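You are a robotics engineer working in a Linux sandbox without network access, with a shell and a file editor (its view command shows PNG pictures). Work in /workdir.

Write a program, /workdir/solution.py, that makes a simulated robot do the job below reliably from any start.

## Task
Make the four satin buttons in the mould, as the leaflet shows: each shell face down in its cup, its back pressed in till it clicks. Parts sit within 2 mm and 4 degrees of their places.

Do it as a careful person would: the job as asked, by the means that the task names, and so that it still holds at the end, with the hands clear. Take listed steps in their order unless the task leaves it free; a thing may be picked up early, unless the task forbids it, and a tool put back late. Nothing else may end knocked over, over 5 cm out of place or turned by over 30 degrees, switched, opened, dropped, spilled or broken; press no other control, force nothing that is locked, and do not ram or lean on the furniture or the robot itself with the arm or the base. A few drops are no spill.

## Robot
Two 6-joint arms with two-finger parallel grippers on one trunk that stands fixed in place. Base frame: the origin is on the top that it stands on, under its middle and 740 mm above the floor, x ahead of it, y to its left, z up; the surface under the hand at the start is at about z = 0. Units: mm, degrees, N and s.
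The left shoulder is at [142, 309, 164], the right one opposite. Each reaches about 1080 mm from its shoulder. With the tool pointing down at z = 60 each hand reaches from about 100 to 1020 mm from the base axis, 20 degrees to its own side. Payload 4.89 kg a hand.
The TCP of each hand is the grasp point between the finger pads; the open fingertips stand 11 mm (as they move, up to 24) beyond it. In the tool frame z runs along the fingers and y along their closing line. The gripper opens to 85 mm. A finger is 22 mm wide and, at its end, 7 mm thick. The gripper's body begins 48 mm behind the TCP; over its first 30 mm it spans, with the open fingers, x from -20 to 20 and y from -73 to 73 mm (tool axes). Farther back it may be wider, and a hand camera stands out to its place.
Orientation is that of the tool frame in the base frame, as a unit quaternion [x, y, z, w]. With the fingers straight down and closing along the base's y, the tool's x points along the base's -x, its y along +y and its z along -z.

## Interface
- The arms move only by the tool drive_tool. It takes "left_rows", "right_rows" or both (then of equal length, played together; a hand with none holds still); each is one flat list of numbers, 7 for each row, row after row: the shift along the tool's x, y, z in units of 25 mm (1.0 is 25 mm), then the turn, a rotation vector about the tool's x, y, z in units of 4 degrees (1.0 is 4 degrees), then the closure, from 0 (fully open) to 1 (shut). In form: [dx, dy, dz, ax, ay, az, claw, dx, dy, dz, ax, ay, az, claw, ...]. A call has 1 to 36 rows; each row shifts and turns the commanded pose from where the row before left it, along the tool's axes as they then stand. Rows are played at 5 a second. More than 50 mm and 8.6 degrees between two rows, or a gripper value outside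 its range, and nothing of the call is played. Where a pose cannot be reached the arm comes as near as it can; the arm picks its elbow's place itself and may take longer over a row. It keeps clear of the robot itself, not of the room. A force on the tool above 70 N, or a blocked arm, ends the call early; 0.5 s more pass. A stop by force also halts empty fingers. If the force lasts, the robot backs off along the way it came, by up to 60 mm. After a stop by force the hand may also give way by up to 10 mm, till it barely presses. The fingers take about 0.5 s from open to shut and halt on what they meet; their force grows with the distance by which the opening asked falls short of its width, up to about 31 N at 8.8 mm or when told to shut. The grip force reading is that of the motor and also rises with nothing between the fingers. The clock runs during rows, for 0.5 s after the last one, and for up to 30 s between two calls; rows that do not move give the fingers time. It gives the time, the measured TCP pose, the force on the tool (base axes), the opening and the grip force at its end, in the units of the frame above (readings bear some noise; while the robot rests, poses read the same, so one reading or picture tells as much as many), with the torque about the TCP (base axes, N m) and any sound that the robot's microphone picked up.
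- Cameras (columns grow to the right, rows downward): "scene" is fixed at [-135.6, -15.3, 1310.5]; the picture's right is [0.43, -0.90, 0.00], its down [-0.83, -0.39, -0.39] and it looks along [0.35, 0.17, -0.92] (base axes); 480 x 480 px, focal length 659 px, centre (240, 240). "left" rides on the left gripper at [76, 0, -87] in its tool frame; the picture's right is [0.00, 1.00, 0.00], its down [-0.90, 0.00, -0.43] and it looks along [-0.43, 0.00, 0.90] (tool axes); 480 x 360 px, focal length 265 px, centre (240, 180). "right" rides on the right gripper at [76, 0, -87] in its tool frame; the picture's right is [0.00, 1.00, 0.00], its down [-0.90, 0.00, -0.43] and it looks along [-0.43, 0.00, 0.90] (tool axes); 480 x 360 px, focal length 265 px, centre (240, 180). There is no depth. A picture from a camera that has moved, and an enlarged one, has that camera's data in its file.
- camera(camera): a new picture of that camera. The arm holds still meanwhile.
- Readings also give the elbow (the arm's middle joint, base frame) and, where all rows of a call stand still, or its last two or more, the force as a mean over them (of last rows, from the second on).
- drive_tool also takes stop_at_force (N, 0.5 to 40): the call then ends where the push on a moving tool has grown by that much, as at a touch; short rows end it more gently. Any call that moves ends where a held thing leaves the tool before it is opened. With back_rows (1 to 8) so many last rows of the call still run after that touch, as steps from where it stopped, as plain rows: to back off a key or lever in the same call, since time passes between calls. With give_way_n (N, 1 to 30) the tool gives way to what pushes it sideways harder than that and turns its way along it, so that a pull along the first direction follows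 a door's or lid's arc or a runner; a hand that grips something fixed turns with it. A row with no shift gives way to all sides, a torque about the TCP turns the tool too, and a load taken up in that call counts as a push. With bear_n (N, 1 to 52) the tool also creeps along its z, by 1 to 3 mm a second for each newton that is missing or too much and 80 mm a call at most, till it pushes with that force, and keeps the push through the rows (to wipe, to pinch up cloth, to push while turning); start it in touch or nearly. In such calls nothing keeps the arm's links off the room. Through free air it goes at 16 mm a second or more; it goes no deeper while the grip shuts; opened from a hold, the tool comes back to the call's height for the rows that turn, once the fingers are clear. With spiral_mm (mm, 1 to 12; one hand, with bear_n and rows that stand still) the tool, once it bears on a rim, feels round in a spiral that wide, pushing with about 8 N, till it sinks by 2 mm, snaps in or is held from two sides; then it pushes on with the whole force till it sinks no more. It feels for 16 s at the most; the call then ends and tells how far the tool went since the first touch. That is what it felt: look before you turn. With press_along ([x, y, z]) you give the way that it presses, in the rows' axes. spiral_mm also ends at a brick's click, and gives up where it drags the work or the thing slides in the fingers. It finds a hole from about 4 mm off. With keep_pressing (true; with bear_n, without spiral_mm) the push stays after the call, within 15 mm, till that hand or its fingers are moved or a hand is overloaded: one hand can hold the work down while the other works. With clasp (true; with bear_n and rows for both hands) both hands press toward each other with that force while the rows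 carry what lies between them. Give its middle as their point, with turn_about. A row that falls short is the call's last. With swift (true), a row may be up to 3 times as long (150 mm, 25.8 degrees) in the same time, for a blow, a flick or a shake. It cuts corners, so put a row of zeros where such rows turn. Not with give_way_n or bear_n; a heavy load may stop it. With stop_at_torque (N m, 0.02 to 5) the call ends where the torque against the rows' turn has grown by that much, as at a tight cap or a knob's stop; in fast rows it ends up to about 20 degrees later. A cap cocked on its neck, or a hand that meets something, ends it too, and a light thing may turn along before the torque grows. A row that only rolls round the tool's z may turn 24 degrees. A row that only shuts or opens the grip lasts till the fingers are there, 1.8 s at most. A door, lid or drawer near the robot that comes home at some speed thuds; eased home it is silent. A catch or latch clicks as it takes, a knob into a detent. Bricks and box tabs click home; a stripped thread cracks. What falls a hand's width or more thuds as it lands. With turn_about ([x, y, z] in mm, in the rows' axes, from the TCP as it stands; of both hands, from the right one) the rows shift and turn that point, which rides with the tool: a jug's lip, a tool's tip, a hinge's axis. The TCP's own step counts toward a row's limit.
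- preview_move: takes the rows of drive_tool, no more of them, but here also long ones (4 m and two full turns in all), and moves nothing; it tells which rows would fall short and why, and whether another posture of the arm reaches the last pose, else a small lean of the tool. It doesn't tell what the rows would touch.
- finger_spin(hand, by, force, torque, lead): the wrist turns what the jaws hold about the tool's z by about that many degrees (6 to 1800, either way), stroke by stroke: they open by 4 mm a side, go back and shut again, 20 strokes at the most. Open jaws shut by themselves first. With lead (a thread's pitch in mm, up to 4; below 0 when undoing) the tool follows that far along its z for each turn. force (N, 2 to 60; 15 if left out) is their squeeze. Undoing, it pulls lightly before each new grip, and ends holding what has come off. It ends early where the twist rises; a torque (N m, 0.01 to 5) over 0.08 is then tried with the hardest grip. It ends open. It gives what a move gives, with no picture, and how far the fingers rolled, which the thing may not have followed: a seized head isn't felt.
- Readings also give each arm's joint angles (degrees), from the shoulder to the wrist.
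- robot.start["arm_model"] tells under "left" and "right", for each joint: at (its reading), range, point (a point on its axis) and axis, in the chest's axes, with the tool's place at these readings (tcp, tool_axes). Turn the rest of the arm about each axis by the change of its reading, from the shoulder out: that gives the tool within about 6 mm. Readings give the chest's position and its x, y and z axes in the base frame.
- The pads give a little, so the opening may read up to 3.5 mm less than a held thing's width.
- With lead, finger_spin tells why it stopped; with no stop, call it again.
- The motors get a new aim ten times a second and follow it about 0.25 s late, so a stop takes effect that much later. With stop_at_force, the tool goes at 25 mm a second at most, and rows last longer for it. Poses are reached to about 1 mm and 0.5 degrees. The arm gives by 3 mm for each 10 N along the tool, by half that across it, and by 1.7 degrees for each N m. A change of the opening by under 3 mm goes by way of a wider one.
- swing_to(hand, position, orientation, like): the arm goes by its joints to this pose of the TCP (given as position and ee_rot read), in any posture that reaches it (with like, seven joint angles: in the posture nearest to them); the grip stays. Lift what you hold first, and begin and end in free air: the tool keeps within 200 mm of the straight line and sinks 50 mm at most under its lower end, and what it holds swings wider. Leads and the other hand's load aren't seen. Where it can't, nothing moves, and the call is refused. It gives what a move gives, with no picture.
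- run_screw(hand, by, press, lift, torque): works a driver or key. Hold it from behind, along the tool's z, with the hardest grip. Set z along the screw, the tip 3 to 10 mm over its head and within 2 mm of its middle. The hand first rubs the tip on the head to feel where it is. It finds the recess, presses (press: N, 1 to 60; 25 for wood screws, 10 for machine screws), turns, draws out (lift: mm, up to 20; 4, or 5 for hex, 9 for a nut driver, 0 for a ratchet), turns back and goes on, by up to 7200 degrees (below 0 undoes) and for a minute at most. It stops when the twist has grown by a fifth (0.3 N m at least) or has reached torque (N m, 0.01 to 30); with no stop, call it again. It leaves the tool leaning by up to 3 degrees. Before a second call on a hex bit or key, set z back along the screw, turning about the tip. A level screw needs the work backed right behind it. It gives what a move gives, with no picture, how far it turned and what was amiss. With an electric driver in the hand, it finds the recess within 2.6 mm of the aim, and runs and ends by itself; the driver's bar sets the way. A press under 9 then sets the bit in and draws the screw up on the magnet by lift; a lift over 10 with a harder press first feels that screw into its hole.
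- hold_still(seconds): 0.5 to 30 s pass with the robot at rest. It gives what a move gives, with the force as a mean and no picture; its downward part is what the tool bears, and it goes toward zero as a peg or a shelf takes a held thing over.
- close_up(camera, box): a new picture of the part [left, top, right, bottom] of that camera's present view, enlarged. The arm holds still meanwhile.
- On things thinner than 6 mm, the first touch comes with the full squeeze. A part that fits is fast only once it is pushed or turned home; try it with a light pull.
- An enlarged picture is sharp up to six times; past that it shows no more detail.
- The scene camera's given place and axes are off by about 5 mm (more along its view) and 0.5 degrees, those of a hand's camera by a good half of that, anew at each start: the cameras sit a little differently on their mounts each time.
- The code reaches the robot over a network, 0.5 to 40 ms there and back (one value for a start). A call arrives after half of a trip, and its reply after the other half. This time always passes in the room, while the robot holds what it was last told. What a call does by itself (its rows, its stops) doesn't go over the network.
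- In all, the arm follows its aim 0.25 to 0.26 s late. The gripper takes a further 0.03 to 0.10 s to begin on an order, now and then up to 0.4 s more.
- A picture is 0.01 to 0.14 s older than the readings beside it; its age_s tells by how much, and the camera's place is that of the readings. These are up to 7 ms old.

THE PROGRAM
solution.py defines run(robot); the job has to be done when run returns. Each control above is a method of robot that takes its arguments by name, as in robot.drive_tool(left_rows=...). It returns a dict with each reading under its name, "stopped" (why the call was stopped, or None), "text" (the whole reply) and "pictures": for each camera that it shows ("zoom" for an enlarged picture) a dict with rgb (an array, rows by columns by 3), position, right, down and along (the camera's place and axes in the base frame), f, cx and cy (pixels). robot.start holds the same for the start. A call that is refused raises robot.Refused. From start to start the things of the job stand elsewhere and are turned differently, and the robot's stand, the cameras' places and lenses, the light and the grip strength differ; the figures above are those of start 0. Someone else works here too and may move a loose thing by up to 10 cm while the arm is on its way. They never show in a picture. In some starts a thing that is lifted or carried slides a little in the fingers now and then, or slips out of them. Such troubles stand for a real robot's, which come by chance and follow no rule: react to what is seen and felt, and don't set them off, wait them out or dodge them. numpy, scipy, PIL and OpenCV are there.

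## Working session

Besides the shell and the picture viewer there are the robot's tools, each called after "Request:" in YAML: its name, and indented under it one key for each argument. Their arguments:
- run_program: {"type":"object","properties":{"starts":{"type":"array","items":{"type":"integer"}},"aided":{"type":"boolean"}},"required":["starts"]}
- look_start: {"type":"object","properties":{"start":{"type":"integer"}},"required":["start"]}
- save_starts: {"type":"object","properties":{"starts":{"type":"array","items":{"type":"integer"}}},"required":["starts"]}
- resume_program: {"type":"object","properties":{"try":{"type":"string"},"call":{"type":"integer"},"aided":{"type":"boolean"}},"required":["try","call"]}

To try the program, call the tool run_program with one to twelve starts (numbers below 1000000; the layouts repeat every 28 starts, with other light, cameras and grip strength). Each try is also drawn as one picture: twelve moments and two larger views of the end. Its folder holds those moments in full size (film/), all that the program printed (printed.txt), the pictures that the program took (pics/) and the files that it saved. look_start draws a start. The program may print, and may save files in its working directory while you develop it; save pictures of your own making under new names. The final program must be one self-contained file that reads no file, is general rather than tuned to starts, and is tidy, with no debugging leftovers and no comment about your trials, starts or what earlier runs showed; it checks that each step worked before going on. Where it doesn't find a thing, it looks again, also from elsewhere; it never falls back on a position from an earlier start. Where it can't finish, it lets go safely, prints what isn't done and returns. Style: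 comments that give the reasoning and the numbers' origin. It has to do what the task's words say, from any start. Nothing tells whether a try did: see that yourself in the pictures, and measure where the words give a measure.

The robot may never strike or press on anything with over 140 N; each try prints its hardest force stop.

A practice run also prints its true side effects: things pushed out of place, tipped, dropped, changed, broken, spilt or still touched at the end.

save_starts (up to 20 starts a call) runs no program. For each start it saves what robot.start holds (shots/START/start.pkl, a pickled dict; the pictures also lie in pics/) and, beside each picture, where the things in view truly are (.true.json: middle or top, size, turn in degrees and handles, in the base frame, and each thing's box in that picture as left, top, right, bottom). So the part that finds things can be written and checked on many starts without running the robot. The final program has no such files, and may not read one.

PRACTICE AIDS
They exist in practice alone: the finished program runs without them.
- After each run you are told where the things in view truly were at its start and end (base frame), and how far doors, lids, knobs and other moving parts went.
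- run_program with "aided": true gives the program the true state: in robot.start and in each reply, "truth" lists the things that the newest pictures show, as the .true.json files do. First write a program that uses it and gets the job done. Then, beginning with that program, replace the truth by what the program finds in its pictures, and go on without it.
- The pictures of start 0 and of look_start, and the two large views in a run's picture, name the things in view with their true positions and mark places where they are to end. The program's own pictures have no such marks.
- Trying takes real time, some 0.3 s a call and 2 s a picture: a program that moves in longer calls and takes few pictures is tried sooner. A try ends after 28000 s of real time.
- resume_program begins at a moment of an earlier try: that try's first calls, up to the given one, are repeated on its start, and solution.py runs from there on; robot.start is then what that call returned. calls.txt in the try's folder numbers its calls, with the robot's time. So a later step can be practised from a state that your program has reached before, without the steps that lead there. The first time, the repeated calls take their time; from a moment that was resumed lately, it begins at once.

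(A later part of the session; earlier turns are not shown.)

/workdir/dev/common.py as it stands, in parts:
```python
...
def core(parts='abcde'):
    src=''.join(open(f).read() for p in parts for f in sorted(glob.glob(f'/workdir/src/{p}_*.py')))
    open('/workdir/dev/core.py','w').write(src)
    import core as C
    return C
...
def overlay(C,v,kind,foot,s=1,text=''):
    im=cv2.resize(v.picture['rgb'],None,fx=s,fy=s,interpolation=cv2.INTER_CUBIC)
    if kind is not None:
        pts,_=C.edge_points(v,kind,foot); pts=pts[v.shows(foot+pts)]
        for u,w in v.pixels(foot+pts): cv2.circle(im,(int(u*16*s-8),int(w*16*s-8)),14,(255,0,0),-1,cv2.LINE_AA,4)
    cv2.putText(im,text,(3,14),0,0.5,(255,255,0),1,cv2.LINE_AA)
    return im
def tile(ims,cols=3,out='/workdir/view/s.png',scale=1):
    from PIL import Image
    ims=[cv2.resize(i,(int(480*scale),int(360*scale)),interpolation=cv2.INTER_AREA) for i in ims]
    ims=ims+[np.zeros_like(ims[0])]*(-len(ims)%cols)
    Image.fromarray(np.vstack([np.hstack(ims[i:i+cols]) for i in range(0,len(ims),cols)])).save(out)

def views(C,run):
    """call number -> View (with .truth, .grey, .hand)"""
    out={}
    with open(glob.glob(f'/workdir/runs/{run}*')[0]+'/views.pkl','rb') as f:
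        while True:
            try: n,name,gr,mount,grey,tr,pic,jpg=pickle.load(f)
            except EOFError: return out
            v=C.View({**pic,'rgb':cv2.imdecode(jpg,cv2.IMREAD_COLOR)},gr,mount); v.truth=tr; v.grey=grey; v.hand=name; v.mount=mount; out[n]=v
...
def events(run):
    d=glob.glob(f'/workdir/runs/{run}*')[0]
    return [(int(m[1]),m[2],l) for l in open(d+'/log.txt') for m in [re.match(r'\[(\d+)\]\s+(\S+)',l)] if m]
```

Request:
run_program:
  starts: [83,84,86,87,88,91]
  aided: true

```text
start 83: the program ran to its end; ended at 1857 s after 2178 calls; force stops 0; side effects: none; picture: runs/032_start83/film.png
truly, at the start (base frame, mm): large satin button shell middle [406.0, 290.0, 6.0], turned -3.0 degrees; large satin button shell middle [106.0, 63.0, 6.0], turned 34.0 degrees; small satin button shell middle [409.0, 55.0, 6.0], turned 16.0 degrees; small satin button shell middle [257.0, 244.0, 6.0], turned 84.0 degrees; large button back middle [108.0, -65.0, 7.0], turned -27.0 degrees; large button back middle [141.0, 129.0, 7.0], turned 176.0 degrees; small button back middle [390.0, -55.0, 7.0], turned 137.0 degrees; small button back middle [230.0, 142.0, 7.0], turned -157.0 degrees; leaflet middle [553.0, 52.0, 133.0], turned -88.0 degrees; cloth weight middle [480.0, -365.0, 15.0], turned 90.0 degrees; flap template middle [300.0, -245.0, 11.0], turned -178.0 degrees; gold cuff button middle [595.0, 585.0, 6.0], turned 90.0 degrees; cloth weight middle [480.0, -440.0, 15.0], turned 90.0 degrees; black ostrich plume middle [526.0, 622.0, 6.0], turned 179.0 degrees; collar template middle [315.0, -350.0, 11.0], turned 2.0 degrees; black ostrich plume middle [448.0, 622.0, 6.0], turned -178.0 degrees
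truly, at the end (base frame, mm): large satin button shell middle [310.0, 160.0, 24.0], turned -3.0 degrees; large satin button shell middle [310.0, 96.0, 24.0], turned 32.0 degrees; small satin button shell middle [310.0, 38.0, 24.0], turned 5.0 degrees; small satin button shell middle [310.0, -16.0, 24.0], turned 107.0 degrees; large button back middle [310.0, 96.0, 32.0], turned -16.0 degrees; large button back middle [310.0, 160.0, 32.0], turned 174.0 degrees; small button back middle [310.0, 38.0, 32.0], turned 136.0 degrees; small button back middle [223.0, -3.0, 9.0], turned -153.0 degrees; leaflet middle [624.0, -635.0, 133.0], turned -90.0 degrees; cloth weight middle [480.0, -515.0, 15.0], turned 90.0 degrees; cloth weight middle [480.0, -440.0, 15.0], turned 90.0 degrees; cloth weight middle [480.0, -590.0, 15.0], turned 90.0 degrees; leaflet middle [553.0, 52.0, 133.0], turned -88.0 degrees; cloth weight middle [480.0, -365.0, 15.0], turned 90.0 degrees
Trouble: drop
Trouble: drop
Trouble: drop
Trouble: drop
Trouble: drop
Trouble: drop
Trouble: drop
Trouble: drop
Trouble: drop
Trouble: drop
Trouble: drop
Trouble: drop
Trouble: drop
Trouble: a small back did not go into its place
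Trouble: a small back did not go into its place
Trouble: drop
Trouble: a small back is no longer where it was
Trouble: no small back was found
Trouble: no small back was found
Trouble: a small back is no longer where it was
Trouble: a small back is no longer where it was
Not done, because a small back is no longer where it was. Still to go in: small back.

start 84: the program ran to its end; ended at 901 s after 1072 calls; force stops 0; side effects: none; picture: runs/032_start84/film.png
truly, at the start (base frame, mm): large satin button shell middle [95.0, 177.0, 6.0], turned -109.0 degrees; small satin button shell middle [225.0, -16.0, 6.0], turned -20.0 degrees; small satin button shell middle [366.0, 242.0, 6.0], turned -96.0 degrees; large button back middle [161.0, 54.0, 7.0], turned -24.0 degrees; large button back middle [354.0, 349.0, 7.0], turned -138.0 degrees; small button back middle [228.0, 164.0, 7.0], turned -77.0 degrees; small button back middle [237.0, 39.0, 7.0], turned -41.0 degrees; black ostrich plume middle [448.0, 672.0, 6.0], turned -178.0 degrees; white ostrich plume middle [378.0, 672.0, 6.0], turned 177.0 degrees; black ostrich plume middle [526.0, 672.0, 6.0], turned 179.0 degrees; gold cuff button middle [595.0, 635.0, 6.0], turned 90.0 degrees; leaflet middle [522.0, 208.0, 133.0], turned -93.0 degrees; flap template middle [300.0, -195.0, 11.0], turned -178.0 degrees; cloth weight middle [480.0, -315.0, 15.0], turned 90.0 degrees
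truly, at the end (base frame, mm): large satin button shell middle [310.0, 146.0, 24.0], turned -112.0 degrees; large satin button shell middle [306.0, 206.0, 26.0], turned 37.0 degrees; small satin button shell middle [310.0, 88.0, 24.0], turned -17.0 degrees; small satin button shell middle [310.0, 34.0, 24.0], turned -107.0 degrees; large button back middle [307.0, 207.0, 34.0], turned -28.0 degrees; large button back middle [310.0, 146.0, 32.0], turned -156.0 degrees; small button back middle [310.0, 88.0, 32.0], turned -76.0 degrees; small button back middle [310.0, 34.0, 32.0], turned -45.0 degrees; leaflet middle [624.0, -585.0, 133.0], turned -90.0 degrees; cloth weight middle [480.0, -540.0, 15.0], turned 90.0 degrees; cloth weight middle [480.0, -465.0, 15.0], turned 90.0 degrees; cloth weight middle [480.0, -390.0, 15.0], turned 90.0 degrees; leaflet middle [522.0, 208.0, 133.0], turned -93.0 degrees; cloth weight middle [480.0, -315.0, 15.0], turned 90.0 degrees
Trouble: drop
Trouble: drop
Trouble: drop
Trouble: drop
Trouble: drop
Trouble: drop
Trouble: drop
Trouble: a small back did not go into its place
Trouble: a small back did not go into its place
Trouble: a small back did not go into its place
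Trouble: drop
Trouble: a small back is no longer where it was
Trouble: a button does not show in its place
Trouble: a button does not show in its place
Trouble: a button does not show in its place
Trouble: a button does not show in its place
Trouble: a button does not show in its place
Trouble: a button does not show in its place
Not done, because a button does not show in its place. Still to go in: not known.

start 86: the program ran to its end; ended at 305 s after 460 calls; force stops 0; side effects: none; picture: runs/032_start86/film.png
truly, at the start (base frame, mm): large satin button shell middle [180.0, 139.0, 6.0], turned 28.0 degrees; large satin button shell middle [386.0, -130.0, 6.0], turned 169.0 degrees; small satin button shell middle [371.0, 70.0, 6.0], turned -4.0 degrees; small satin button shell middle [407.0, 358.0, 6.0], turned 36.0 degrees; large button back middle [326.0, -140.0, 7.0], turned -159.0 degrees; large button back middle [375.0, 3.0, 7.0], turned 162.0 degrees; small button back middle [100.0, -9.0, 7.0], turned 85.0 degrees; small button back middle [302.0, 245.0, 7.0], turned -62.0 degrees; leaflet middle [547.0, 106.0, 133.0], turned -93.0 degrees; cloth weight middle [480.0, -365.0, 15.0], turned 90.0 degrees; gold cuff button middle [595.0, 585.0, 6.0], turned 90.0 degrees; cloth weight middle [480.0, -440.0, 15.0], turned 90.0 degrees; black ostrich plume middle [526.0, 622.0, 6.0], turned 179.0 degrees; flap template middle [300.0, -245.0, 11.0], turned -178.0 degrees; collar template middle [315.0, -350.0, 11.0], turned 2.0 degrees
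truly, at the end (base frame, mm): large satin button shell middle [270.0, 124.0, 18.0], turned 45.0 degrees; large satin button shell middle [310.0, 160.0, 24.0], turned 170.0 degrees; small satin button shell middle [371.0, 70.0, 6.0], turned -4.0 degrees; small satin button shell middle [407.0, 358.0, 6.0], turned 36.0 degrees; large button back middle [326.0, -140.0, 7.0], turned -159.0 degrees; large button back middle [375.0, 3.0, 7.0], turned 162.0 degrees; small button back middle [100.0, -9.0, 7.0], turned 85.0 degrees; small button back middle [302.0, 245.0, 7.0], turned -62.0 degrees; leaflet middle [547.0, 106.0, 133.0], turned -93.0 degrees
Trouble: drop
Trouble: drop
Trouble: no large shell was found
Trouble: no large shell was found
Trouble: no large shell was found
Trouble: no large shell was found
Trouble: no large shell was found
Not done, because no large shell was found. Still to go in: large shell, small shell, small shell, large back, large back, small back, small back.

start 87: the program ran to its end; ended at 824 s after 958 calls; force stops 0; side effects: none; picture: runs/032_start87/film.png
truly, at the start (base frame, mm): large satin button shell middle [146.0, 91.0, 6.0], turned -70.0 degrees; large satin button shell middle [229.0, -108.0, 6.0], turned 34.0 degrees; small satin button shell middle [247.0, 196.0, 6.0], turned 39.0 degrees; small satin button shell middle [102.0, -8.0, 6.0], turned -84.0 degrees; large button back middle [436.0, -182.0, 7.0], turned 5.0 degrees; large button back middle [376.0, 39.0, 7.0], turned -136.0 degrees; small button back middle [388.0, -103.0, 7.0], turned 134.0 degrees; small button back middle [275.0, 284.0, 7.0], turned -175.0 degrees; leaflet middle [562.0, 135.0, 133.0], turned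 -79.0 degrees; cloth weight middle [480.0, -365.0, 15.0], turned 90.0 degrees; flap template middle [300.0, -245.0, 11.0], turned -178.0 degrees; gold cuff button middle [595.0, 585.0, 6.0], turned 90.0 degrees; cloth weight middle [480.0, -440.0, 15.0], turned 90.0 degrees; collar template middle [315.0, -350.0, 11.0], turned 2.0 degrees
truly, at the end (base frame, mm): large satin button shell middle [310.0, 160.0, 24.0], turned -67.0 degrees; large satin button shell middle [310.0, 96.0, 24.0], turned 48.0 degrees; small satin button shell middle [310.0, -16.0, 24.0], turned 38.0 degrees; small satin button shell middle [310.0, 38.0, 24.0], turned -91.0 degrees; large button back middle [310.0, 96.0, 32.0], turned 8.0 degrees; large button back middle [310.0, 160.0, 32.0], turned -134.0 degrees; small button back middle [310.0, 38.0, 32.0], turned 131.0 degrees; small button back middle [310.0, -16.0, 32.0], turned -176.0 degrees; leaflet middle [562.0, 135.0, 133.0], turned -79.0 degrees
Trouble: drop
Trouble: drop
Trouble: drop
Trouble: drop
Trouble: drop
Trouble: drop
Trouble: a large back does not lie flat in its place
Trouble: drop
Trouble: drop
Four buttons are made.

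start 88: the program ran to its end; ended at 864 s after 1003 calls; force stops 0; side effects: none; picture: runs/032_start88/film.png
truly, at the start (base frame, mm): large satin button shell middle [256.0, 276.0, 6.0], turned 40.0 degrees; large satin button shell middle [119.0, 146.0, 6.0], turned 164.0 degrees; small satin button shell middle [71.0, 211.0, 6.0], turned -121.0 degrees; small satin button shell middle [265.0, -138.0, 6.0], turned -159.0 degrees; large button back middle [126.0, 21.0, 7.0], turned 88.0 degrees; large button back middle [389.0, 294.0, 7.0], turned -58.0 degrees; small button back middle [393.0, -106.0, 7.0], turned 173.0 degrees; small button back middle [226.0, -59.0, 7.0], turned 130.0 degrees; leaflet middle [545.0, -21.0, 133.0], turned -90.0 degrees; black ostrich plume middle [448.0, 622.0, 6.0], turned -178.0 degrees; black ostrich plume middle [526.0, 622.0, 6.0], turned 179.0 degrees; white ostrich plume middle [378.0, 622.0, 6.0], turned 177.0 degrees; gold cuff button middle [595.0, 585.0, 6.0], turned 90.0 degrees; flap template middle [300.0, -245.0, 11.0], turned -178.0 degrees
truly, at the end (base frame, mm): large satin button shell middle [310.0, 160.0, 24.0], turned 72.0 degrees; large satin button shell middle [310.0, 96.0, 24.0], turned 167.0 degrees; small satin button shell middle [310.0, -16.0, 24.0], turned -118.0 degrees; small satin button shell middle [310.0, 38.0, 24.0], turned -164.0 degrees; large button back middle [310.0, 96.0, 32.0], turned 91.0 degrees; large button back middle [310.0, 160.0, 32.0], turned -56.0 degrees; small button back middle [310.0, -16.0, 32.0], turned 159.0 degrees; small button back middle [310.0, 38.0, 32.0], turned 135.0 degrees; leaflet middle [545.0, -21.0, 133.0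], turned -90.0 degrees
Trouble: drop
Trouble: drop
Trouble: drop
Trouble: no small shell was found
Trouble: drop
Trouble: drop
Trouble: drop
Trouble: drop
Trouble: drop
Trouble: drop
Trouble: drop
Four buttons are made.

start 91: the program ran to its end; ended at 879 s after 1196 calls; force stops 0; side effects: mk weight0 was pushed out of place; picture: runs/032_start91/film.png
truly, at the start (base frame, mm): large satin button shell middle [166.0, 150.0, 6.0], turned 42.0 degrees; small satin button shell middle [352.0, 320.0, 6.0], turned -73.0 degrees; small satin button shell middle [372.0, -52.0, 6.0], turned 135.0 degrees; large button back middle [206.0, 70.0, 7.0], turned 93.0 degrees; large button back middle [215.0, 217.0, 7.0], turned 77.0 degrees; small button back middle [209.0, -5.0, 7.0], turned 166.0 degrees; small button back middle [291.0, -90.0, 7.0], turned 138.0 degrees; leaflet middle [536.0, 142.0, 133.0], turned -91.0 degrees; black ostrich plume middle [448.0, 672.0, 6.0], turned -178.0 degrees; white ostrich plume middle [378.0, 672.0, 6.0], turned 177.0 degrees; black ostrich plume middle [526.0, 672.0, 6.0], turned 179.0 degrees; gold cuff button middle [595.0, 635.0, 6.0], turned 90.0 degrees; flap template middle [300.0, -195.0, 11.0], turned -178.0 degrees
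truly, at the end (base frame, mm): large satin button shell middle [310.0, 210.0, 24.0], turned 27.0 degrees; large satin button shell middle [310.0, 146.0, 24.0], turned -171.0 degrees; small satin button shell middle [310.0, 34.0, 24.0], turned -78.0 degrees; small satin button shell middle [310.0, 88.0, 24.0], turned 132.0 degrees; large button back middle [256.0, 149.0, 17.0], turned 144.0 degrees; large button back middle [310.0, 210.0, 32.0], turned 76.0 degrees; small button back middle [209.0, -5.0, 7.0], turned 166.0 degrees; small button back middle [291.0, -90.0, 7.0], turned 138.0 degrees; cloth weight middle [259.0, 180.0, 24.0], turned 32.0 degrees; leaflet middle [536.0, 142.0, 133.0], turned -91.0 degrees
Trouble: drop
Trouble: drop
Trouble: a large shell is no longer where it was
Trouble: drop
Trouble: drop
Trouble: drop
Trouble: drop
Trouble: drop
Trouble: no large back was found
Trouble: no large back was found
Trouble: a large back is no longer where it was
Trouble: no large back was found
Trouble: no large back was found
Trouble: a large back is no longer where it was
Not done, because a large back is no longer where it was. Still to go in: large back, small back, small back.
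```

```bash
cd /workdir; python3 dev/stat.py 032 | grep -v -E "TROUBLE drop|settle|matches .*\[\((0.[789][0-9]*), [^(]*$" | cut -c1-150
```

```text
032_start83 snaps 3 thuds 0 Not done, because a small back is no longer where it was. Still to go in: small back.
     [59] DROP large shell over [([-2.0, 0.0, 25.0], 7)]
     [151] DROP large shell path [([-70.0, -14.0, 6.0], 0)]
     [183] DROP large shell path [([-4.0, -0.0, 25.0], 8)]
     [269] DROP small shell path [([57.0, 10.0, 6.0], 0)]
     [301] DROP small shell path [([-44.0, 128.0, 13.0], 56)]
     [352] matches small shell [(0.55, [264.0, 167.0]), (0.0, [374.0, 570.0]), (0.01, [286.0, -40.0]), (0.01, [281.0, 205.0]), (0.0, [376.0, 606.0]), 
     [358] retrieve small shell [264. 167.  10.] [('small shell', [266.0, 166.0, 13.0], 56)]
     [370]  gripped 28.6 16.7
     [421] DROP small shell path [([28.0, 5.0, 25.0], 28)]
     [467] retrieve small shell [339.  44.  26.] [('small shell', [338.0, 43.0, 25.0], 28)]
     [477]  gripped 28.6 24.0
     [520] DROP small shell path [([-80.0, -5.0, 6.0], 0)]
     [553] DROP small shell over [([-0.0, 1.0, 24.0], 4)]
     [635] DROP small shell path [([-32.0, 68.0, 22.0], 0)]
     [679] matches small shell [(0.67, [277.0, 53.0]), (0.01, [285.0, -38.0]), (0.83, [279.0, 53.0])]
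     [685] retrieve small shell [279.  53.  26.] [('small shell', [279.0, 52.0, 22.0], 0)]
     [695]  gripped 0.2 29.4
     [698] draw small shell [279.  53.  26.] [('small shell', [279.0, 52.0, 22.0], 0)]
     [712]  drawn [245.  52.  76.] [('small shell', [265.0, 54.0, 13.0], 50)]
     [770] matches small shell [(0.0, [374.0, 568.0]), (0.65, [263.0, 54.0]), (0.01, [285.0, -38.0]), (0.01, [286.0, 191.0]), (0.0, [3.0, 125.0]), (0.
     [776] retrieve small shell [263.  54.  10.] [('small shell', [265.0, 54.0, 13.0], 50)]
     [788]  gripped 27.9 16.9
     [838] DROP small shell over [([0.0, -1.0, 24.0], 6)]
     [884] matches small shell [(0.1, [294.0, -29.0]), (0.01, [286.0, 190.0]), (0.78, [311.0, -16.0])]
     [927] DROP large back path [([-107.0, -40.0, 7.0], 0)]
     [992] DROP large back path [([-96.0, 21.0, 7.0], 0)]
     [1054] DROP small back over [([-1.0, 3.0, 34.0], 15)]
     [1091] TROUBLE a small back did not go into its place [309.6  37.4  67.9  -1.5] 11.9 [('large shell', [310.0, 160.0, 24.0], 0), ('large shell', [
     [1150]  hold [ 0.2  0.  29.5] w 11.7 ('true', [-0.5, -0.4, 1.9], 0)
     [1152] TROUBLE a small back did not go into its place [310.7  38.   69.5  -1.6] 11.7 [('large shell', [310.0, 160.0, 24.0], 0), ('large shell', [
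     [1254] DROP small back path [([-77.0, 4.0, 9.0], 122)]
     [1297] TROUBLE a small back is no longer where it was [ 374.4  567.2   78.1 -102.3] 26.1 []
     [1354] matches small back [(0.33, [309.0, -13.0]), (0.58, [233.0, -14.0]), (0.51, [375.0, 567.0]), (0.4, [312.0, -52.0]), (0.32, [311.0, 204.0]),
     [1363] retrieve small back [234. -13.  10.] [('smalln back', [234.0, -12.0, 9.0], 122)]
     [1379]  gripped 23.3 0.5
     [1460] matches small back [(0.33, [309.0, -14.0]), (0.56, [225.0, -45.0]), (0.51, [375.0, 567.0]), (0.39, [308.0, -54.0]), (0.31, [312.0, 204.0])
     [1469] retrieve small back [226. -44.  10.] [('smalln back', [226.0, -43.0, 9.0], 123)]
     [1485]  gripped 22.1 0.6
     [1565] matches small back [(0.31, [313.0, -45.0]), (0.59, [223.0, -7.0]), (0.51, [375.0, 567.0]), (0.41, [312.0, -53.0]), (0.33, [312.0, 204.0]),
     [1574] retrieve small back [224.  -6.  10.] [('smalln back', [224.0, -5.0, 9.0], 122)]
     [1590]  gripped 24.0 0.1
     [1614] TROUBLE no small back was found [223.7 -45.8  75.4 -96.6] 0.1 [('large shell', [310.0, 96.0, 24.0], 0), ('small shell', [310.0, 38.0, 24.0
     [1671] matches small back [(0.32, [310.0, -13.0]), (0.52, [225.0, -50.0]), (0.51, [375.0, 567.0]), (0.37, [312.0, -51.0]), (0.33, [312.0, 204.0])
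     [1680] retrieve small back [225. -47.  10.] [('smalln back', [226.0, -46.0, 9.0], 123)]
     [1697]  gripped 23.3 0.2
     [1775] matches small back [(0.33, [309.0, -13.0]), (0.59, [223.0, -8.0]), (0.5, [375.0, 567.0]), (0.38, [312.0, -51.0]), (0.32, [312.0, 204.0]), 
     [1784] retrieve small back [223.  -7.  10.] [('smalln back', [224.0, -6.0, 9.0], 122)]
     [1801]  gripped 23.8 0.7
     [1880] matches small back [(0.31, [309.0, -13.0]), (0.69, [225.0, -47.0]), (0.52, [375.0, 567.0]), (0.39, [312.0, -52.0]), (0.35, [312.0, 204.0])
     [1889] retrieve small back [225. -47.  10.] [('smalln back', [224.0, -45.0, 9.0], 123)]
     [1906]  gripped 21.7 0.4
     [1930] TROUBLE no small back was found [224.6  -5.3  76.8 -99.8] 0.4 [('large shell', [310.0, 160.0, 24.0], 0), ('large shell', [310.0, 96.0, 24.
     [1987] matches small back [(0.32, [309.0, -14.0]), (0.67, [223.0, -6.0]), (0.51, [375.0, 566.0]), (0.4, [312.0, -53.0]), (0.32, [312.0, 204.0]), 
     [1996] retrieve small back [223.  -6.  10.] [('smalln back', [223.0, -4.0, 9.0], 123)]
     [2012]  gripped 22.8 0.7
     [2063] TROUBLE a small back is no longer where it was [372.6 567.1  77.9  -0.6] 26.1 []
     [2102] matches small back [(0.32, [310.0, -13.0]), (0.7, [225.0, -47.0])]
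     [2111] retrieve small back [225. -47.  10.] [('smalln back', [224.0, -45.0, 9.0], 123)]
     [2127]  gripped 20.3 0.7
     [2176] TROUBLE a small back is no longer where it was [377.7 564.8  78.2  -0.7] 26.1 []
032_start84 snaps 4 thuds 0 Not done, because a button does not show in its place. Still to go in: not known.
     [59] DROP large shell over [([1.0, 1.0, 25.0], 5)]
     [150] DROP large shell path [([-133.0, 19.0, 6.0], 0)]
     [219] DROP small shell path [([3.0, -4.0, 26.0], 16)]
     [306] DROP small shell path [([3.0, 3.0, 25.0], 12)]
     [359] matches small shell [(0.66, [313.0, 37.0]), (0.0, [376.0, 616.0]), (0.0, [425.0, -371.0]), (0.11, [301.0, 22.0]), (0.0, [315.0, 256.0]), (0
     [406] DROP large back path [([1.0, -0.0, 33.0], 0)]
     [495] DROP large back path [([23.0, 82.0, 30.0], 33)]
     [544] matches large back [(0.36, [311.0, 140.0]), (0.0, [374.0, 616.0]), (0.0, [425.0, -371.0]), (0.11, [315.0, -20.0]), (0.37, [329.0, 233.0]), 
     [550] retrieve large back [330. 225.  26.] [('largen back', [333.0, 228.0, 30.0], 33)]
     [560]  gripped 11.6 29.1
     [641] DROP small back over [([-1.0, 0.0, 33.0], 0)]
     [684] TROUBLE a small back did not go into its place [309.1  88.2  68.    1.9] 11.2 [('large shell', [310.0, 146.0, 24.0], 0), ('large shell', [3
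     [751] TROUBLE a small back did not go into its place [310.4  88.   68.1  -3.8] 12.1 [('large shell', [310.0, 146.0, 24.0], 0), ('large shell', [3
     [816] TROUBLE a small back did not go into its place [310.6  87.5  68.1  -4. ] 12.0 [('large shell', [310.0, 146.0, 24.0], 0), ('large shell', [3
     [917] DROP small back path [([0.0, 0.0, 33.0], 0)]
     [960] TROUBLE a small back is no longer where it was [377.4 611.9  75.1 -97.2] 26.2 []
     [1007] matches small back [(0.49, [312.0, 32.0]), (0.0, [425.0, -371.0]), (0.46, [375.0, 617.0]), (0.32, [311.0, 253.0]), (0.39, [308.0, -4.0]), 
     [1030] TROUBLE a button does not show in its place [312.9 163.9 108.7 -87.9] 17.5 [('large shell', [310.0, 146.0, 24.0], 0), ('large shell', [306
     [1038] TROUBLE a button does not show in its place [312.3 166.2 110.7 -87.6] 17.5 [('large shell', [310.0, 146.0, 24.0], 0), ('large shell', [306
     [1046] TROUBLE a button does not show in its place [311.5 167.1 109.2 -87.9] 17.5 [('large shell', [310.0, 146.0, 24.0], 0), ('large shell', [306
     [1054] TROUBLE a button does not show in its place [310.2 166.8 110.2 -87.7] 17.5 [('large shell', [310.0, 146.0, 24.0], 0), ('large shell', [306
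     [1062] TROUBLE a button does not show in its place [314.  165.7 112.1 -88.1] 17.5 [('large shell', [310.0, 146.0, 24.0], 0), ('large shell', [306
     [1070] TROUBLE a button does not show in its place [312.7 164.1 110.1 -87.6] 17.5 [('large shell', [310.0, 146.0, 24.0], 0), ('large shell', [306
032_start86 snaps 0 thuds 0 Not done, because no large shell was found. Still to go in: large shell, small shell, small shell, l
     [55] DROP large shell path [([-68.0, -10.0, 6.0], 0)]
     [122] DROP large shell path [([-40.0, 28.0, 18.0], 60)]
     [201] matches large shell [(0.0, [376.0, 566.0]), (0.39, [275.0, 123.0]), (0.09, [330.0, 182.0]), (0.22, [310.0, -43.0]), (0.0, [376.0, 604.0]), 
     [202] TROUBLE no large shell was found [ 42.7  90.2 112.2   9.6] 34.0 []
     [289] matches large shell [(0.39, [262.0, 124.0]), (0.0, [376.0, 566.0]), (0.08, [318.0, 187.0]), (0.2, [314.0, -44.0]), (0.0, [376.0, 604.0]), (
     [290] TROUBLE no large shell was found [ 48.5  38.8 109.9  -8. ] 34.0 []
     [337] matches large shell [(0.0, [376.0, 566.0]), (0.39, [275.0, 124.0]), (0.06, [317.0, 188.0]), (0.22, [324.0, -62.0]), (0.0, [248.0, 554.0]), 
     [338] TROUBLE no large shell was found [266.7 -55.7 108.7 181.9] 34.0 [('large shell', [270.0, 124.0, 18.0], 60)]
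     [403] matches large shell [(0.4, [262.0, 124.0]), (0.0, [376.0, 566.0]), (0.22, [312.0, -43.0]), (0.08, [330.0, 182.0]), (0.0, [376.0, 604.0]), (
     [404] TROUBLE no large shell was found [ 55.   43.4 111.1  69.5] 34.0 []
     [457] matches large shell [(0.0, [376.0, 566.0]), (0.39, [275.0, 123.0]), (0.1, [330.0, 182.0]), (0.21, [311.0, -44.0]), (0.0, [376.0, 604.0]), (
     [458] TROUBLE no large shell was found [268.2 -55.5 109.3 182.2] 34.0 [('large shell', [270.0, 124.0, 18.0], 60)]
032_start87 snaps 4 thuds 0 Four buttons are made.
     [55] DROP large shell over [([0.0, -0.0, 24.0], 0)]
     [149] DROP large shell over [([-2.0, 1.0, 25.0], 6)]
     [238] DROP small shell path [([-33.0, -5.0, 22.0], 18)]
     [285] retrieve small shell [274.  33.  10.] [('small shell', [277.0, 33.0, 22.0], 18)]
     [295]  gripped 27.8 24.7
     [381] DROP small shell path [([-1.0, 4.0, 25.0], 10)]
     [471] DROP large back path [([16.0, -39.0, 30.0], 32)]
     [535] matches large back [(0.37, [312.0, 155.0]), (0.67, [324.0, 119.0]), (0.0, [9.0, 127.0]), (0.0, [-55.0, 125.0]), (0.23, [319.0, 210.0]), (0.
     [541] retrieve large back [323.8 119.   26. ] [('largen back', [326.0, 121.0, 30.0], 32)]
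     [552]  gripped 22.5 28.9
     [639] DROP large back path [([0.0, -0.0, 37.0], 3)]
     [701] retrieve large back [308.8  96.   26. ] [('large shell', [309.0, 90.0, 26.0], 12), ('largen back', [311.0, 98.0, 36.0], 1)]
     [710]  gripped 25.3 30.9
     [799] DROP small back path [([0.0, 1.0, 33.0], 0)]
     [886] DROP small back over [([0.0, 1.0, 33.0], 0)]
032_start88 snaps 4 thuds 0 Four buttons are made.
     [60] DROP large shell path [([-18.0, 41.0, 17.0], 55)]
     [125] matches large shell [(0.0, [374.0, 564.0]), (0.18, [320.0, -62.0]), (0.55, [291.0, 203.0]), (0.0, [528.0, 638.0]), (0.0, [376.0, 604.0]), (
     [131] retrieve large shell [293. 206.  10.] [('large shell', [292.0, 201.0, 17.0], 55)]
     [163]  gripped 38.0 6.3
     [270] DROP large shell path [([-95.0, 24.0, 6.0], 0)]
     [359] matches small shell [(0.18, [381.0, 595.0]), (0.01, [287.0, -40.0]), (0.04, [284.0, 186.0]), (0.18, [385.0, 619.0]), (0.03, [19.0, -40.0]),
     [408] DROP small shell path [([-239.0, 174.0, 6.0], 0), ([-14.0, -97.0, 7.0], 8)]
     [510] matches small shell [(0.16, [381.0, 593.0]), (0.03, [285.0, 188.0]), (0.19, [384.0, 617.0]), (0.03, [293.0, -59.0]), (0.0, [471.0, 571.0]),
     [526]  hold [-0.5 -0.  26.1] fit False w 29.9 ('true', [0.7, 0.1, -2.0], 9)
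     [542] TROUBLE no small shell was found [310.1  37.2  75.3 -93.7] 17.5 [('large shell', [310.0, 160.0, 24.0], 0), ('large shell', [310.0, 96.0, 24
     [581] DROP small shell over [([-0.0, 1.0, 24.0], 4)]
     [621] matches small shell [(0.0, [374.0, 564.0]), (0.75, [311.0, -17.0])]
     [668] DROP large back path [([-117.0, -28.0, 7.0], 0)]
     [700] DROP large back over [([2.0, -0.0, 33.0], 0)]
     [783] DROP large back path [([-104.0, 33.0, 7.0], 0)]
     [847] DROP small back path [([51.0, -89.0, 7.0], 0)]
     [871] DROP small back path [([-81.0, -94.0, 7.0], 0)]
     [930] DROP small back over [([-0.0, 1.0, 33.0], 0)]
032_start91 snaps 1 thuds 0 Not done, because a large back is no longer where it was. Still to go in: large back, small back, sm
     [54] DROP large shell path [([-9.0, -2.0, 27.0], 16)]
     [103] retrieve large shell [301. 208.  26.] [('large shell', [301.0, 208.0, 27.0], 16)]
     [114]  gripped 37.9 24.8
     [172] DROP large shell over [([1.0, 5.0, 26.0], 10)]
     [221] retrieve large shell [ 480. -315.   10.] []
     [237]  gripped 42.2 2.3
     [317] matches large shell [(0.0, [374.0, 616.0]), (0.2, [320.0, -12.0]), (0.81, [311.0, 215.0])]
     [323] retrieve large shell [312. 215.  26.] [('large shell', [311.0, 215.0, 26.0], 10)]
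     [329]  gripped 0.0 58.3
     [397] TROUBLE a large shell is no longer where it was [259.7 395.3  41.4 133.1] 51.1 [('large shell', [310.0, 210.0, 24.0], 0)]
     [431] DROP large shell over [([-1.0, 4.0, 26.0], 9)]
     [526] DROP small shell over [([-0.0, 1.0, 24.0], 6)]
     [570] matches small shell [(0.0, [374.0, 616.0]), (0.82, [310.0, 89.0])]
     [617] DROP small shell path [([2.0, 29.0, 31.0], 15)]
     [667] matches small shell [(0.6, [311.0, 63.0]), (0.0, [374.0, 616.0]), (0.02, [285.0, 9.0]), (0.73, [311.0, 62.0])]
     [673] retrieve small shell [311.  62.  26.] [('small shell', [312.0, 63.0, 31.0], 15)]
     [683]  gripped 29.1 25.2
     [767] DROP large back path [([-54.0, -61.0, 17.0], 58)]
     [811] DROP large back path [([-54.0, -61.0, 17.0], 58), ([0.0, 1.0, 33.0], 0)]
     [950] matches large back [(0.4, [312.0, 141.0]), (0.0, [374.0, 616.0]), (0.12, [310.0, -19.0]), (0.23, [319.0, 249.0]), (0.3, [259.0, 159.0]), (0
     [951] TROUBLE no large back was found [ 15.3 111.9 112.7  77.2] 18.1 []
     [1009] matches large back [(0.42, [312.0, 142.0]), (0.0, [374.0, 616.0]), (0.11, [316.0, -19.0]), (0.23, [319.0, 260.0]), (0.0, [78.0, 638.0]), (
     [1010] TROUBLE no large back was found [215.1 158.3 111.3 178.3] 18.1 [('large shell', [310.0, 210.0, 24.0], 0), ('large shell', [310.0, 146.0, 2
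     [1036] TROUBLE a large back is no longer where it was [253.5 163.2  75.7  -1.1] 25.8 [('large shell', [310.0, 210.0, 24.0], 0), ('large shell', [
     [1109] matches large back [(0.42, [312.0, 141.0]), (0.0, [374.0, 616.0]), (0.11, [313.0, -20.0]), (0.23, [304.0, 259.0]), (0.31, [259.0, 159.0]),
     [1110] TROUBLE no large back was found [ 12.8  92.5 114.1 108.4] 25.8 []
     [1167] matches large back [(0.41, [312.0, 141.0]), (0.0, [374.0, 616.0]), (0.11, [316.0, -19.0]), (0.23, [319.0, 260.0]), (0.39, [259.0, 157.0]),
     [1168] TROUBLE no large back was found [215.4 158.1 111.7 178.4] 25.8 [('large shell', [310.0, 210.0, 24.0], 0), ('large shell', [310.0, 146.0, 2
     [1194] TROUBLE a large back is no longer where it was [256.6 166.   77.6  -1.5] 25.8 [('large shell', [310.0, 210.0, 24.0], 0), ('large shell', [
```

```bash
cd /workdir; grep -h "spot \[37[0-9]\. *[56]" runs/03[012]*/log.txt | awk '{print $5,$6,$7}' | cut -c1-14 | sort | uniq -c; cat > /tmp/v.py <<'EOF'
import sys; sys.path.insert(0,'/workdir/dev')
from common import *
C=core()
ims=[]
def show(run,ns):
    V=views(C,run)
    for n in ns:
        k=min(V,key=lambda k:abs(k-n)); ims.append(overlay(C,V[k],None,None,1,f'{run} {k}'))
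ns=[n for n,e,l in events('032_start83') if e=='spot' and '[37' in l and 'back' in l]
show('032_start83',[ns[0],1296,ns[0]-1]); show('032_start91',[215,945]); 
ns=[n for n,e,l in events('032_start86') if e=='matches']
show('032_start86',[ns[0]-18])
tile(ims,3)
EOF
python3 /tmp/v.py
```

```text
     32 ('small back',
    140 None  
```

View /workdir/view/s.png

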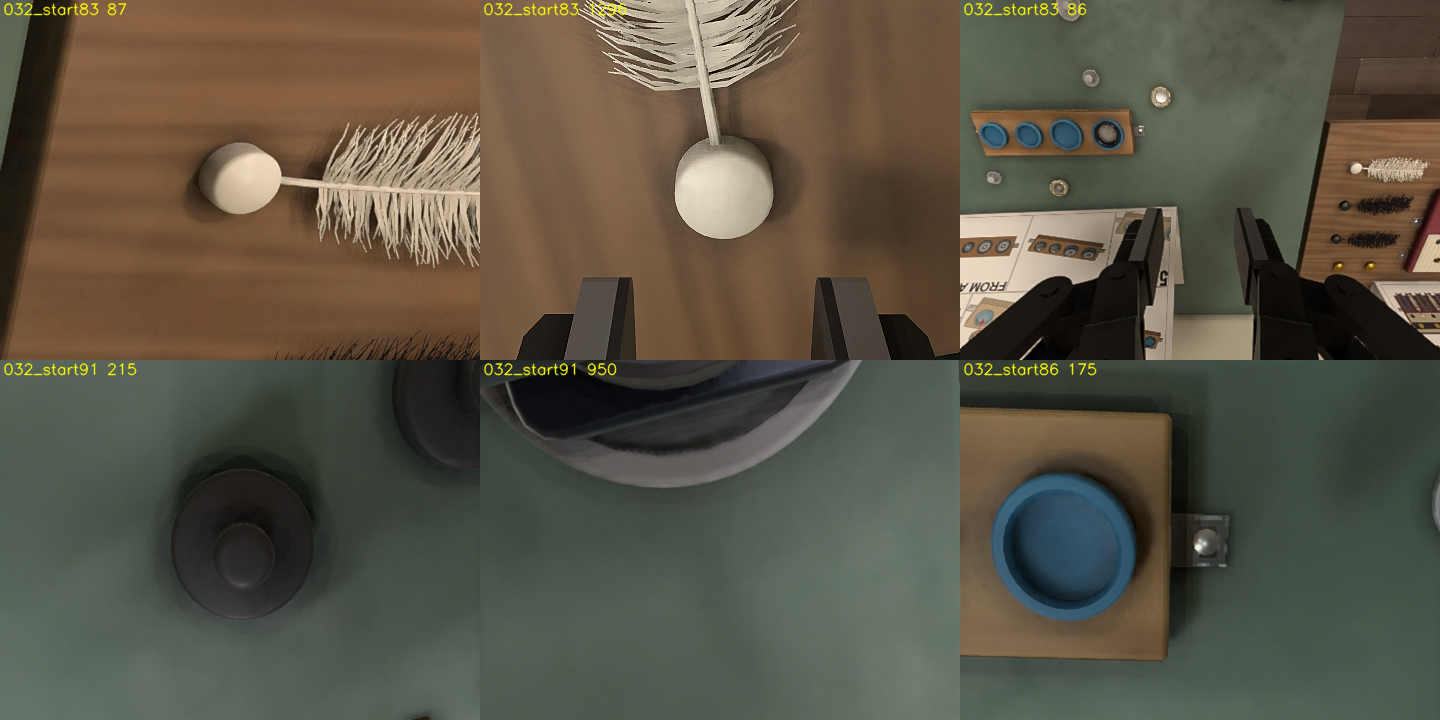

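```bash
cd /workdir; ls; ls dev src; wc -l src/*; cat dev/build.sh; cat src/a_head.py src/b_view.py
```

```text
dev
pics
runs
shots
solution.py
src
src_v1
src_v2
start0
view
dev:
build.sh
common.py
core.py
debug.py
drops.py
e1.py
e10.py
e11.py
e2.py
e3.py
e4.py
e5.py
e6.py
e7.py
e8.py
e9.py
ed.py
lib0.py
lib1.py
m1.py
m2.py
m3.py
ov.py
r10.py
r9.py
sheet.py
stat.py
t1.py
t2.py
t3.py
t4.py
t5.py
t6.py
t7.py
vis.py

src:
a_head.py
b_view.py
c_find.py
d_plan.py
e_hand.py
f_job.py
  108 src/a_head.py
  126 src/b_view.py
  217 src/c_find.py
  195 src/d_plan.py
  146 src/e_hand.py
  448 src/f_job.py
 1240 total
cd /workdir; cat src/[a-f]_*.py dev/debug.py > solution.py; python3 -c "import solution"
"""Make four satin-covered buttons in the mould, in the order of the leaflet:
two large shells, two small shells, two large backs, two small backs.

Units are mm, degrees and N, in the base frame. A pose is (x, y, z, yaw) of a
hand that points straight down. At yaw 0 it closes along y and its camera is on
the robot's side.
"""

import itertools
from collections import Counter
from dataclasses import dataclass, field

import cv2
import numpy as np
from scipy import ndimage, optimize
from scipy.spatial.transform import Rotation


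# --- The things of the job ---------------------------------------------------
# Heights were felt with the fingertips, profiles measured in close-up pictures.

BOARD_TOP = 16.0
CUP_FLOOR = 18.0
CUP_RIM = 24.0
SHELL_HEIGHT = 11.0
BACK_HEIGHT = 14.0
BUTTON_TOP = CUP_FLOOR + SHELL_HEIGHT   # a shell's rim, and flush with it the disc of its back
SHANK_RADIUS = 6.0
BOARD_HALF_SIZE = (119.0, 34.5)
TABS_HALF_SIZE, TABS_TOP = (136.0, 7.5), 5.0    # they screw the board down at both ends


@dataclass(frozen=True)
class Kind:
    """A round thing. Rings are (radius, height over its foot) about its axis."""
    name: str
    radius: float
    colour: str
    outline: tuple              # the rings that make its silhouette
    inner: tuple = ()           # rings that show inside the silhouette
    top: float = 0.0            # height of its rim or disc over its foot
    width: float = 0.0          # where the fingers take it
    tip_height: float = 0.0     # of the fingertips over its foot, when they do
    grip: float = 0.0           # the opening that is asked for then
    press_opening: float = 0.0  # at which both fingertips bear on its top
    press_force: float = 0.0

    @property
    def seat(self):
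        """The height of its foot once it is in the mould."""
        return BUTTON_TOP - self.top


def shell_kind(name, radius, colour):
    # Satin clings to a pad's edge that digs into it. So the pads cover the whole
    # side, and squeeze with a third of their force. The shell then hangs 2 mm
    # deep in its cup when the fingertips reach the cup's rim.
    return Kind(name, radius, colour, outline=((radius, 3.0), (radius, 9.8), (radius - 1.0, SHELL_HEIGHT)),
                inner=((radius - 5.2, 7.0),), top=SHELL_HEIGHT, width=2 * radius, tip_height=2.3,
                grip=2 * radius - 4, press_opening=2 * radius - 12, press_force=10.0)


def back_kind(name, radius):
    # Taken by the shank, with the fingertips just clear of the disc, and as firmly
    # as can be: it is pressed in from there, with about twice the force of its click.
    # The disc's side mirrors the mat, so it is its top edge that shows.
    return Kind(name, radius, "metal", outline=((radius - 0.1, 3.3), (SHANK_RADIUS - 0.3, BACK_HEIGHT - 1.0)),
                top=4.0, width=2 * SHANK_RADIUS, tip_height=5.5,
                grip=0.0, press_opening=2 * SHANK_RADIUS + 6, press_force=25.0)


def cup_kind(name, radius):
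    return Kind(name, radius, "blue", outline=((radius, 0.5), (radius, 5.7)), top=CUP_RIM - BOARD_TOP)


LARGE_SHELL, SMALL_SHELL = shell_kind("large shell", 19.0, "black"), shell_kind("small shell", 14.5, "ivory")
LARGE_BACK, SMALL_BACK = back_kind("large back", 16.5), back_kind("small back", 12.0)
LARGE_CUP, SMALL_CUP = cup_kind("large cup", 24.5), cup_kind("small cup", 20.0)
SHELL_FOR = {LARGE_CUP: LARGE_SHELL, SMALL_CUP: SMALL_SHELL}
BACK_FOR = {LARGE_CUP: LARGE_BACK, SMALL_CUP: SMALL_BACK}
SHELLS, BACKS = tuple(SHELL_FOR.values()), tuple(BACK_FOR.values())


@dataclass(eq=False)
class Thing:
    kind: Kind
    foot: np.ndarray        # middle of its underside
    holds: list = field(default_factory=list)   # for a cup: the kinds now in it


class Stuck(Exception):
    """A step that could not be done."""


def unit(degrees):
    angle = np.radians(degrees)
    return np.stack([np.cos(angle), np.sin(angle)], -1)


def bearing(vector):
    return np.degrees(np.arctan2(vector[..., 1], vector[..., 0]))


def distance(a, b):
    """Distance as seen from above."""
    return float(np.hypot(a[0] - b[0], a[1] - b[1]))


# --- Measuring in pictures ---------------------------------------------------

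def fingertips(opening):
    """How far the fingertips stand beyond the TCP; felt on the table."""
    return float(np.interp(opening, [0, 13, 30, 38, 47, 60, 85],
                           [23.9, 24.3, 23.7, 22.8, 21.5, 19.0, 10.9]))


class View:
    """A picture from a hand's camera. `gripper` is the TCP, the tool's axes and
    the opening at that moment. `mount` is the camera's place from the TCP and
    the error of its given axes (mm and degrees, both in those axes)."""

    def __init__(self, picture, gripper, mount):
        self.picture, self.gripper = picture, gripper
        axes = np.column_stack([picture["right"], picture["down"], picture["along"]])
        self.origin = gripper[0] + axes @ mount[:3]
        self.axes = axes @ Rotation.from_rotvec(mount[3:], degrees=True).as_matrix()
        self.centre = np.array([picture["cx"], picture["cy"]])
        self.size = np.array(picture["rgb"].shape[1::-1])

    def pixels(self, points):
        local = (points - self.origin) @ self.axes
        return self.centre + self.picture["f"] * local[..., :2] / np.maximum(local[..., 2:], 1.0)

    def on_plane(self, pixels, z):
        rays = ((pixels - self.centre) / self.picture["f"]) @ self.axes[:, :2].T + self.axes[:, 2]
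        return self.origin + rays * (z - self.origin[2]) / rays[..., 2:]

    def mm_per_pixel(self, point):
        return float(np.linalg.norm(point - self.origin)) / self.picture["f"]

    def shows(self, points):
        """Which points lie in the picture and not behind the fingers."""
        pixels = self.pixels(points)
        shown = np.all((pixels > 1) & (pixels < self.size - 1), axis=-1)
        tcp, axes, opening = self.gripper
        eye, points = (self.origin - tcp) @ axes, (points - tcp) @ axes
        # Follow each ray through slices of the fingers, from their tips back.
        # The pad is 22 by 7 mm; farther back the links spread to both sides.
        for back in (-1, 2, 5, 8, 12, 16, 20, 25, 30, 36, 43, 50, 58):
            share = (fingertips(opening) - back - eye[2]) / np.maximum(points[..., 2] - eye[2], 1.0)
            x, y = (np.abs(eye[k] + share * (points[..., k] - eye[k])) for k in (0, 1))
            shown &= ~((share < 1) & (x < 13 + np.clip(back - 30, 0, 8))
                       & (y > opening / 2 - 1.5 - max(back - 43, 0))
                       & (y < opening / 2 + 10 + 0.7 * max(back - 8, 0)))
        return shown

    def colours(self, blur):
        """Log colours as (lightness, red - green, blue - green). In log terms
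        a shadow or the exposure changes the first of them alone."""
        rgb = cv2.GaussianBlur(self.picture["rgb"].astype(np.float32), (0, 0), blur)
        red, green, blue = np.moveaxis(np.log(rgb + 10.0), -1, 0)
        return np.dstack([(red + green + blue) / 3, red - green, blue - green])

    def sample(self, image, points):
        # Pixel (0, 0) covers the square from 0 to 1, hence the half.
        pixels = (self.pixels(points) - 0.5).astype(np.float32)
        grid = pixels.reshape(-1, pixels.shape[-2], 2)
        values = cv2.remap(image, grid, None, cv2.INTER_LINEAR, borderMode=cv2.BORDER_REPLICATE)
        return values.reshape(points.shape[:-1] + (-1,))


SPOKES = np.pad(unit(np.arange(0.0, 360.0, 5.0)), ((0, 0), (0, 1)))
UP = np.array([0.0, 0.0, 1.0])
# Hue counts more than lightness, so that a thing's edge wins over that of its shadow.
HUE_WEIGHTS = np.float32([1.0, 3.0, 3.0])


def edge_points(view, kind, foot):
    """Where a thing's edges lie, from its foot, and their outward directions."""
    radii, heights = np.array(kind.outline).T
    # Along each spoke the silhouette belongs to the ring that looks farthest out.
    reach = (SPOKES @ (foot - view.origin))[:, None] + radii
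    ring = np.argmax(reach / (view.origin[2] - foot[2] - heights), axis=1)
    points = [SPOKES * radii[ring, None] + UP * heights[ring, None]]
    points += [SPOKES * radius + UP * height for radius, height in kind.inner]
    return np.vstack(points), np.tile(SPOKES, (len(points), 1))


def edge_strength(view, colours, points, outward, half_step):
    """Colour change across the points."""
    change = (view.sample(colours, points + half_step * outward)
              - view.sample(colours, points - half_step * outward))
    return np.linalg.norm(change * HUE_WEIGHTS, axis=-1)


def fit(view, kind, guess, search):
    """Find a thing of known shape and height within `search` mm of a guess.

    Returns its foot, and the share of its edge points at which the picture
    bears it out.
    """
    pixel = view.mm_per_pixel(guess)
    colours = view.colours(max(0.6, 0.15 / pixel))
    points, outward = edge_points(view, kind, guess)
    seen = view.shows(guess + points)
    if seen.sum() < 8:
        return guess, 0.0
    points, outward = points[seen], outward[seen]

    # Roughly: the shift at which most points meet an edge, however strong.
    half_step = max(0.45, pixel)
    steps = np.arange(-search, search + 0.01, half_step)
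    shifts = np.stack(np.meshgrid(steps, steps, [0.0]), -1).reshape(-1, 3)
    strength = edge_strength(view, colours, guess + shifts[:, None] + points, outward, half_step)
    foot = guess + shifts[np.argmax(np.mean(strength / (strength + 0.2), axis=1))]

    # Finely: least squares on the sharpest change along each spoke. The thing may
    # look a little too large or small; that must not pull its middle to one side.
    half_step = max(0.2, 0.7 * pixel)
    offsets = np.linspace(-4, 4, 33) * half_step
    effects = np.column_stack([outward[:, :2], np.ones(len(outward))])
    for _ in range(2):
        lines = foot + points + offsets[:, None, None] * outward
        strength = edge_strength(view, colours, lines, outward, half_step)
        misses, sharp = offsets[strength.argmax(axis=0)], strength.max(axis=0) > 0.06
        change = np.zeros(3)
        for width in (4, 3, 2, 1.5, 1, 1, 1):
            rest = (misses - effects @ change) / half_step
            weighted = effects.T * sharp / (1 + (rest / width) ** 2) ** 2
            change = np.linalg.solve(weighted @ effects + np.diag([0.05, 0.05, 3.0]), weighted @ misses)
        foot = foot + np.append(change[:2], 0.0)
    return foot, float(np.mean(sharp & (np.abs(rest) < 1.5)))
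```

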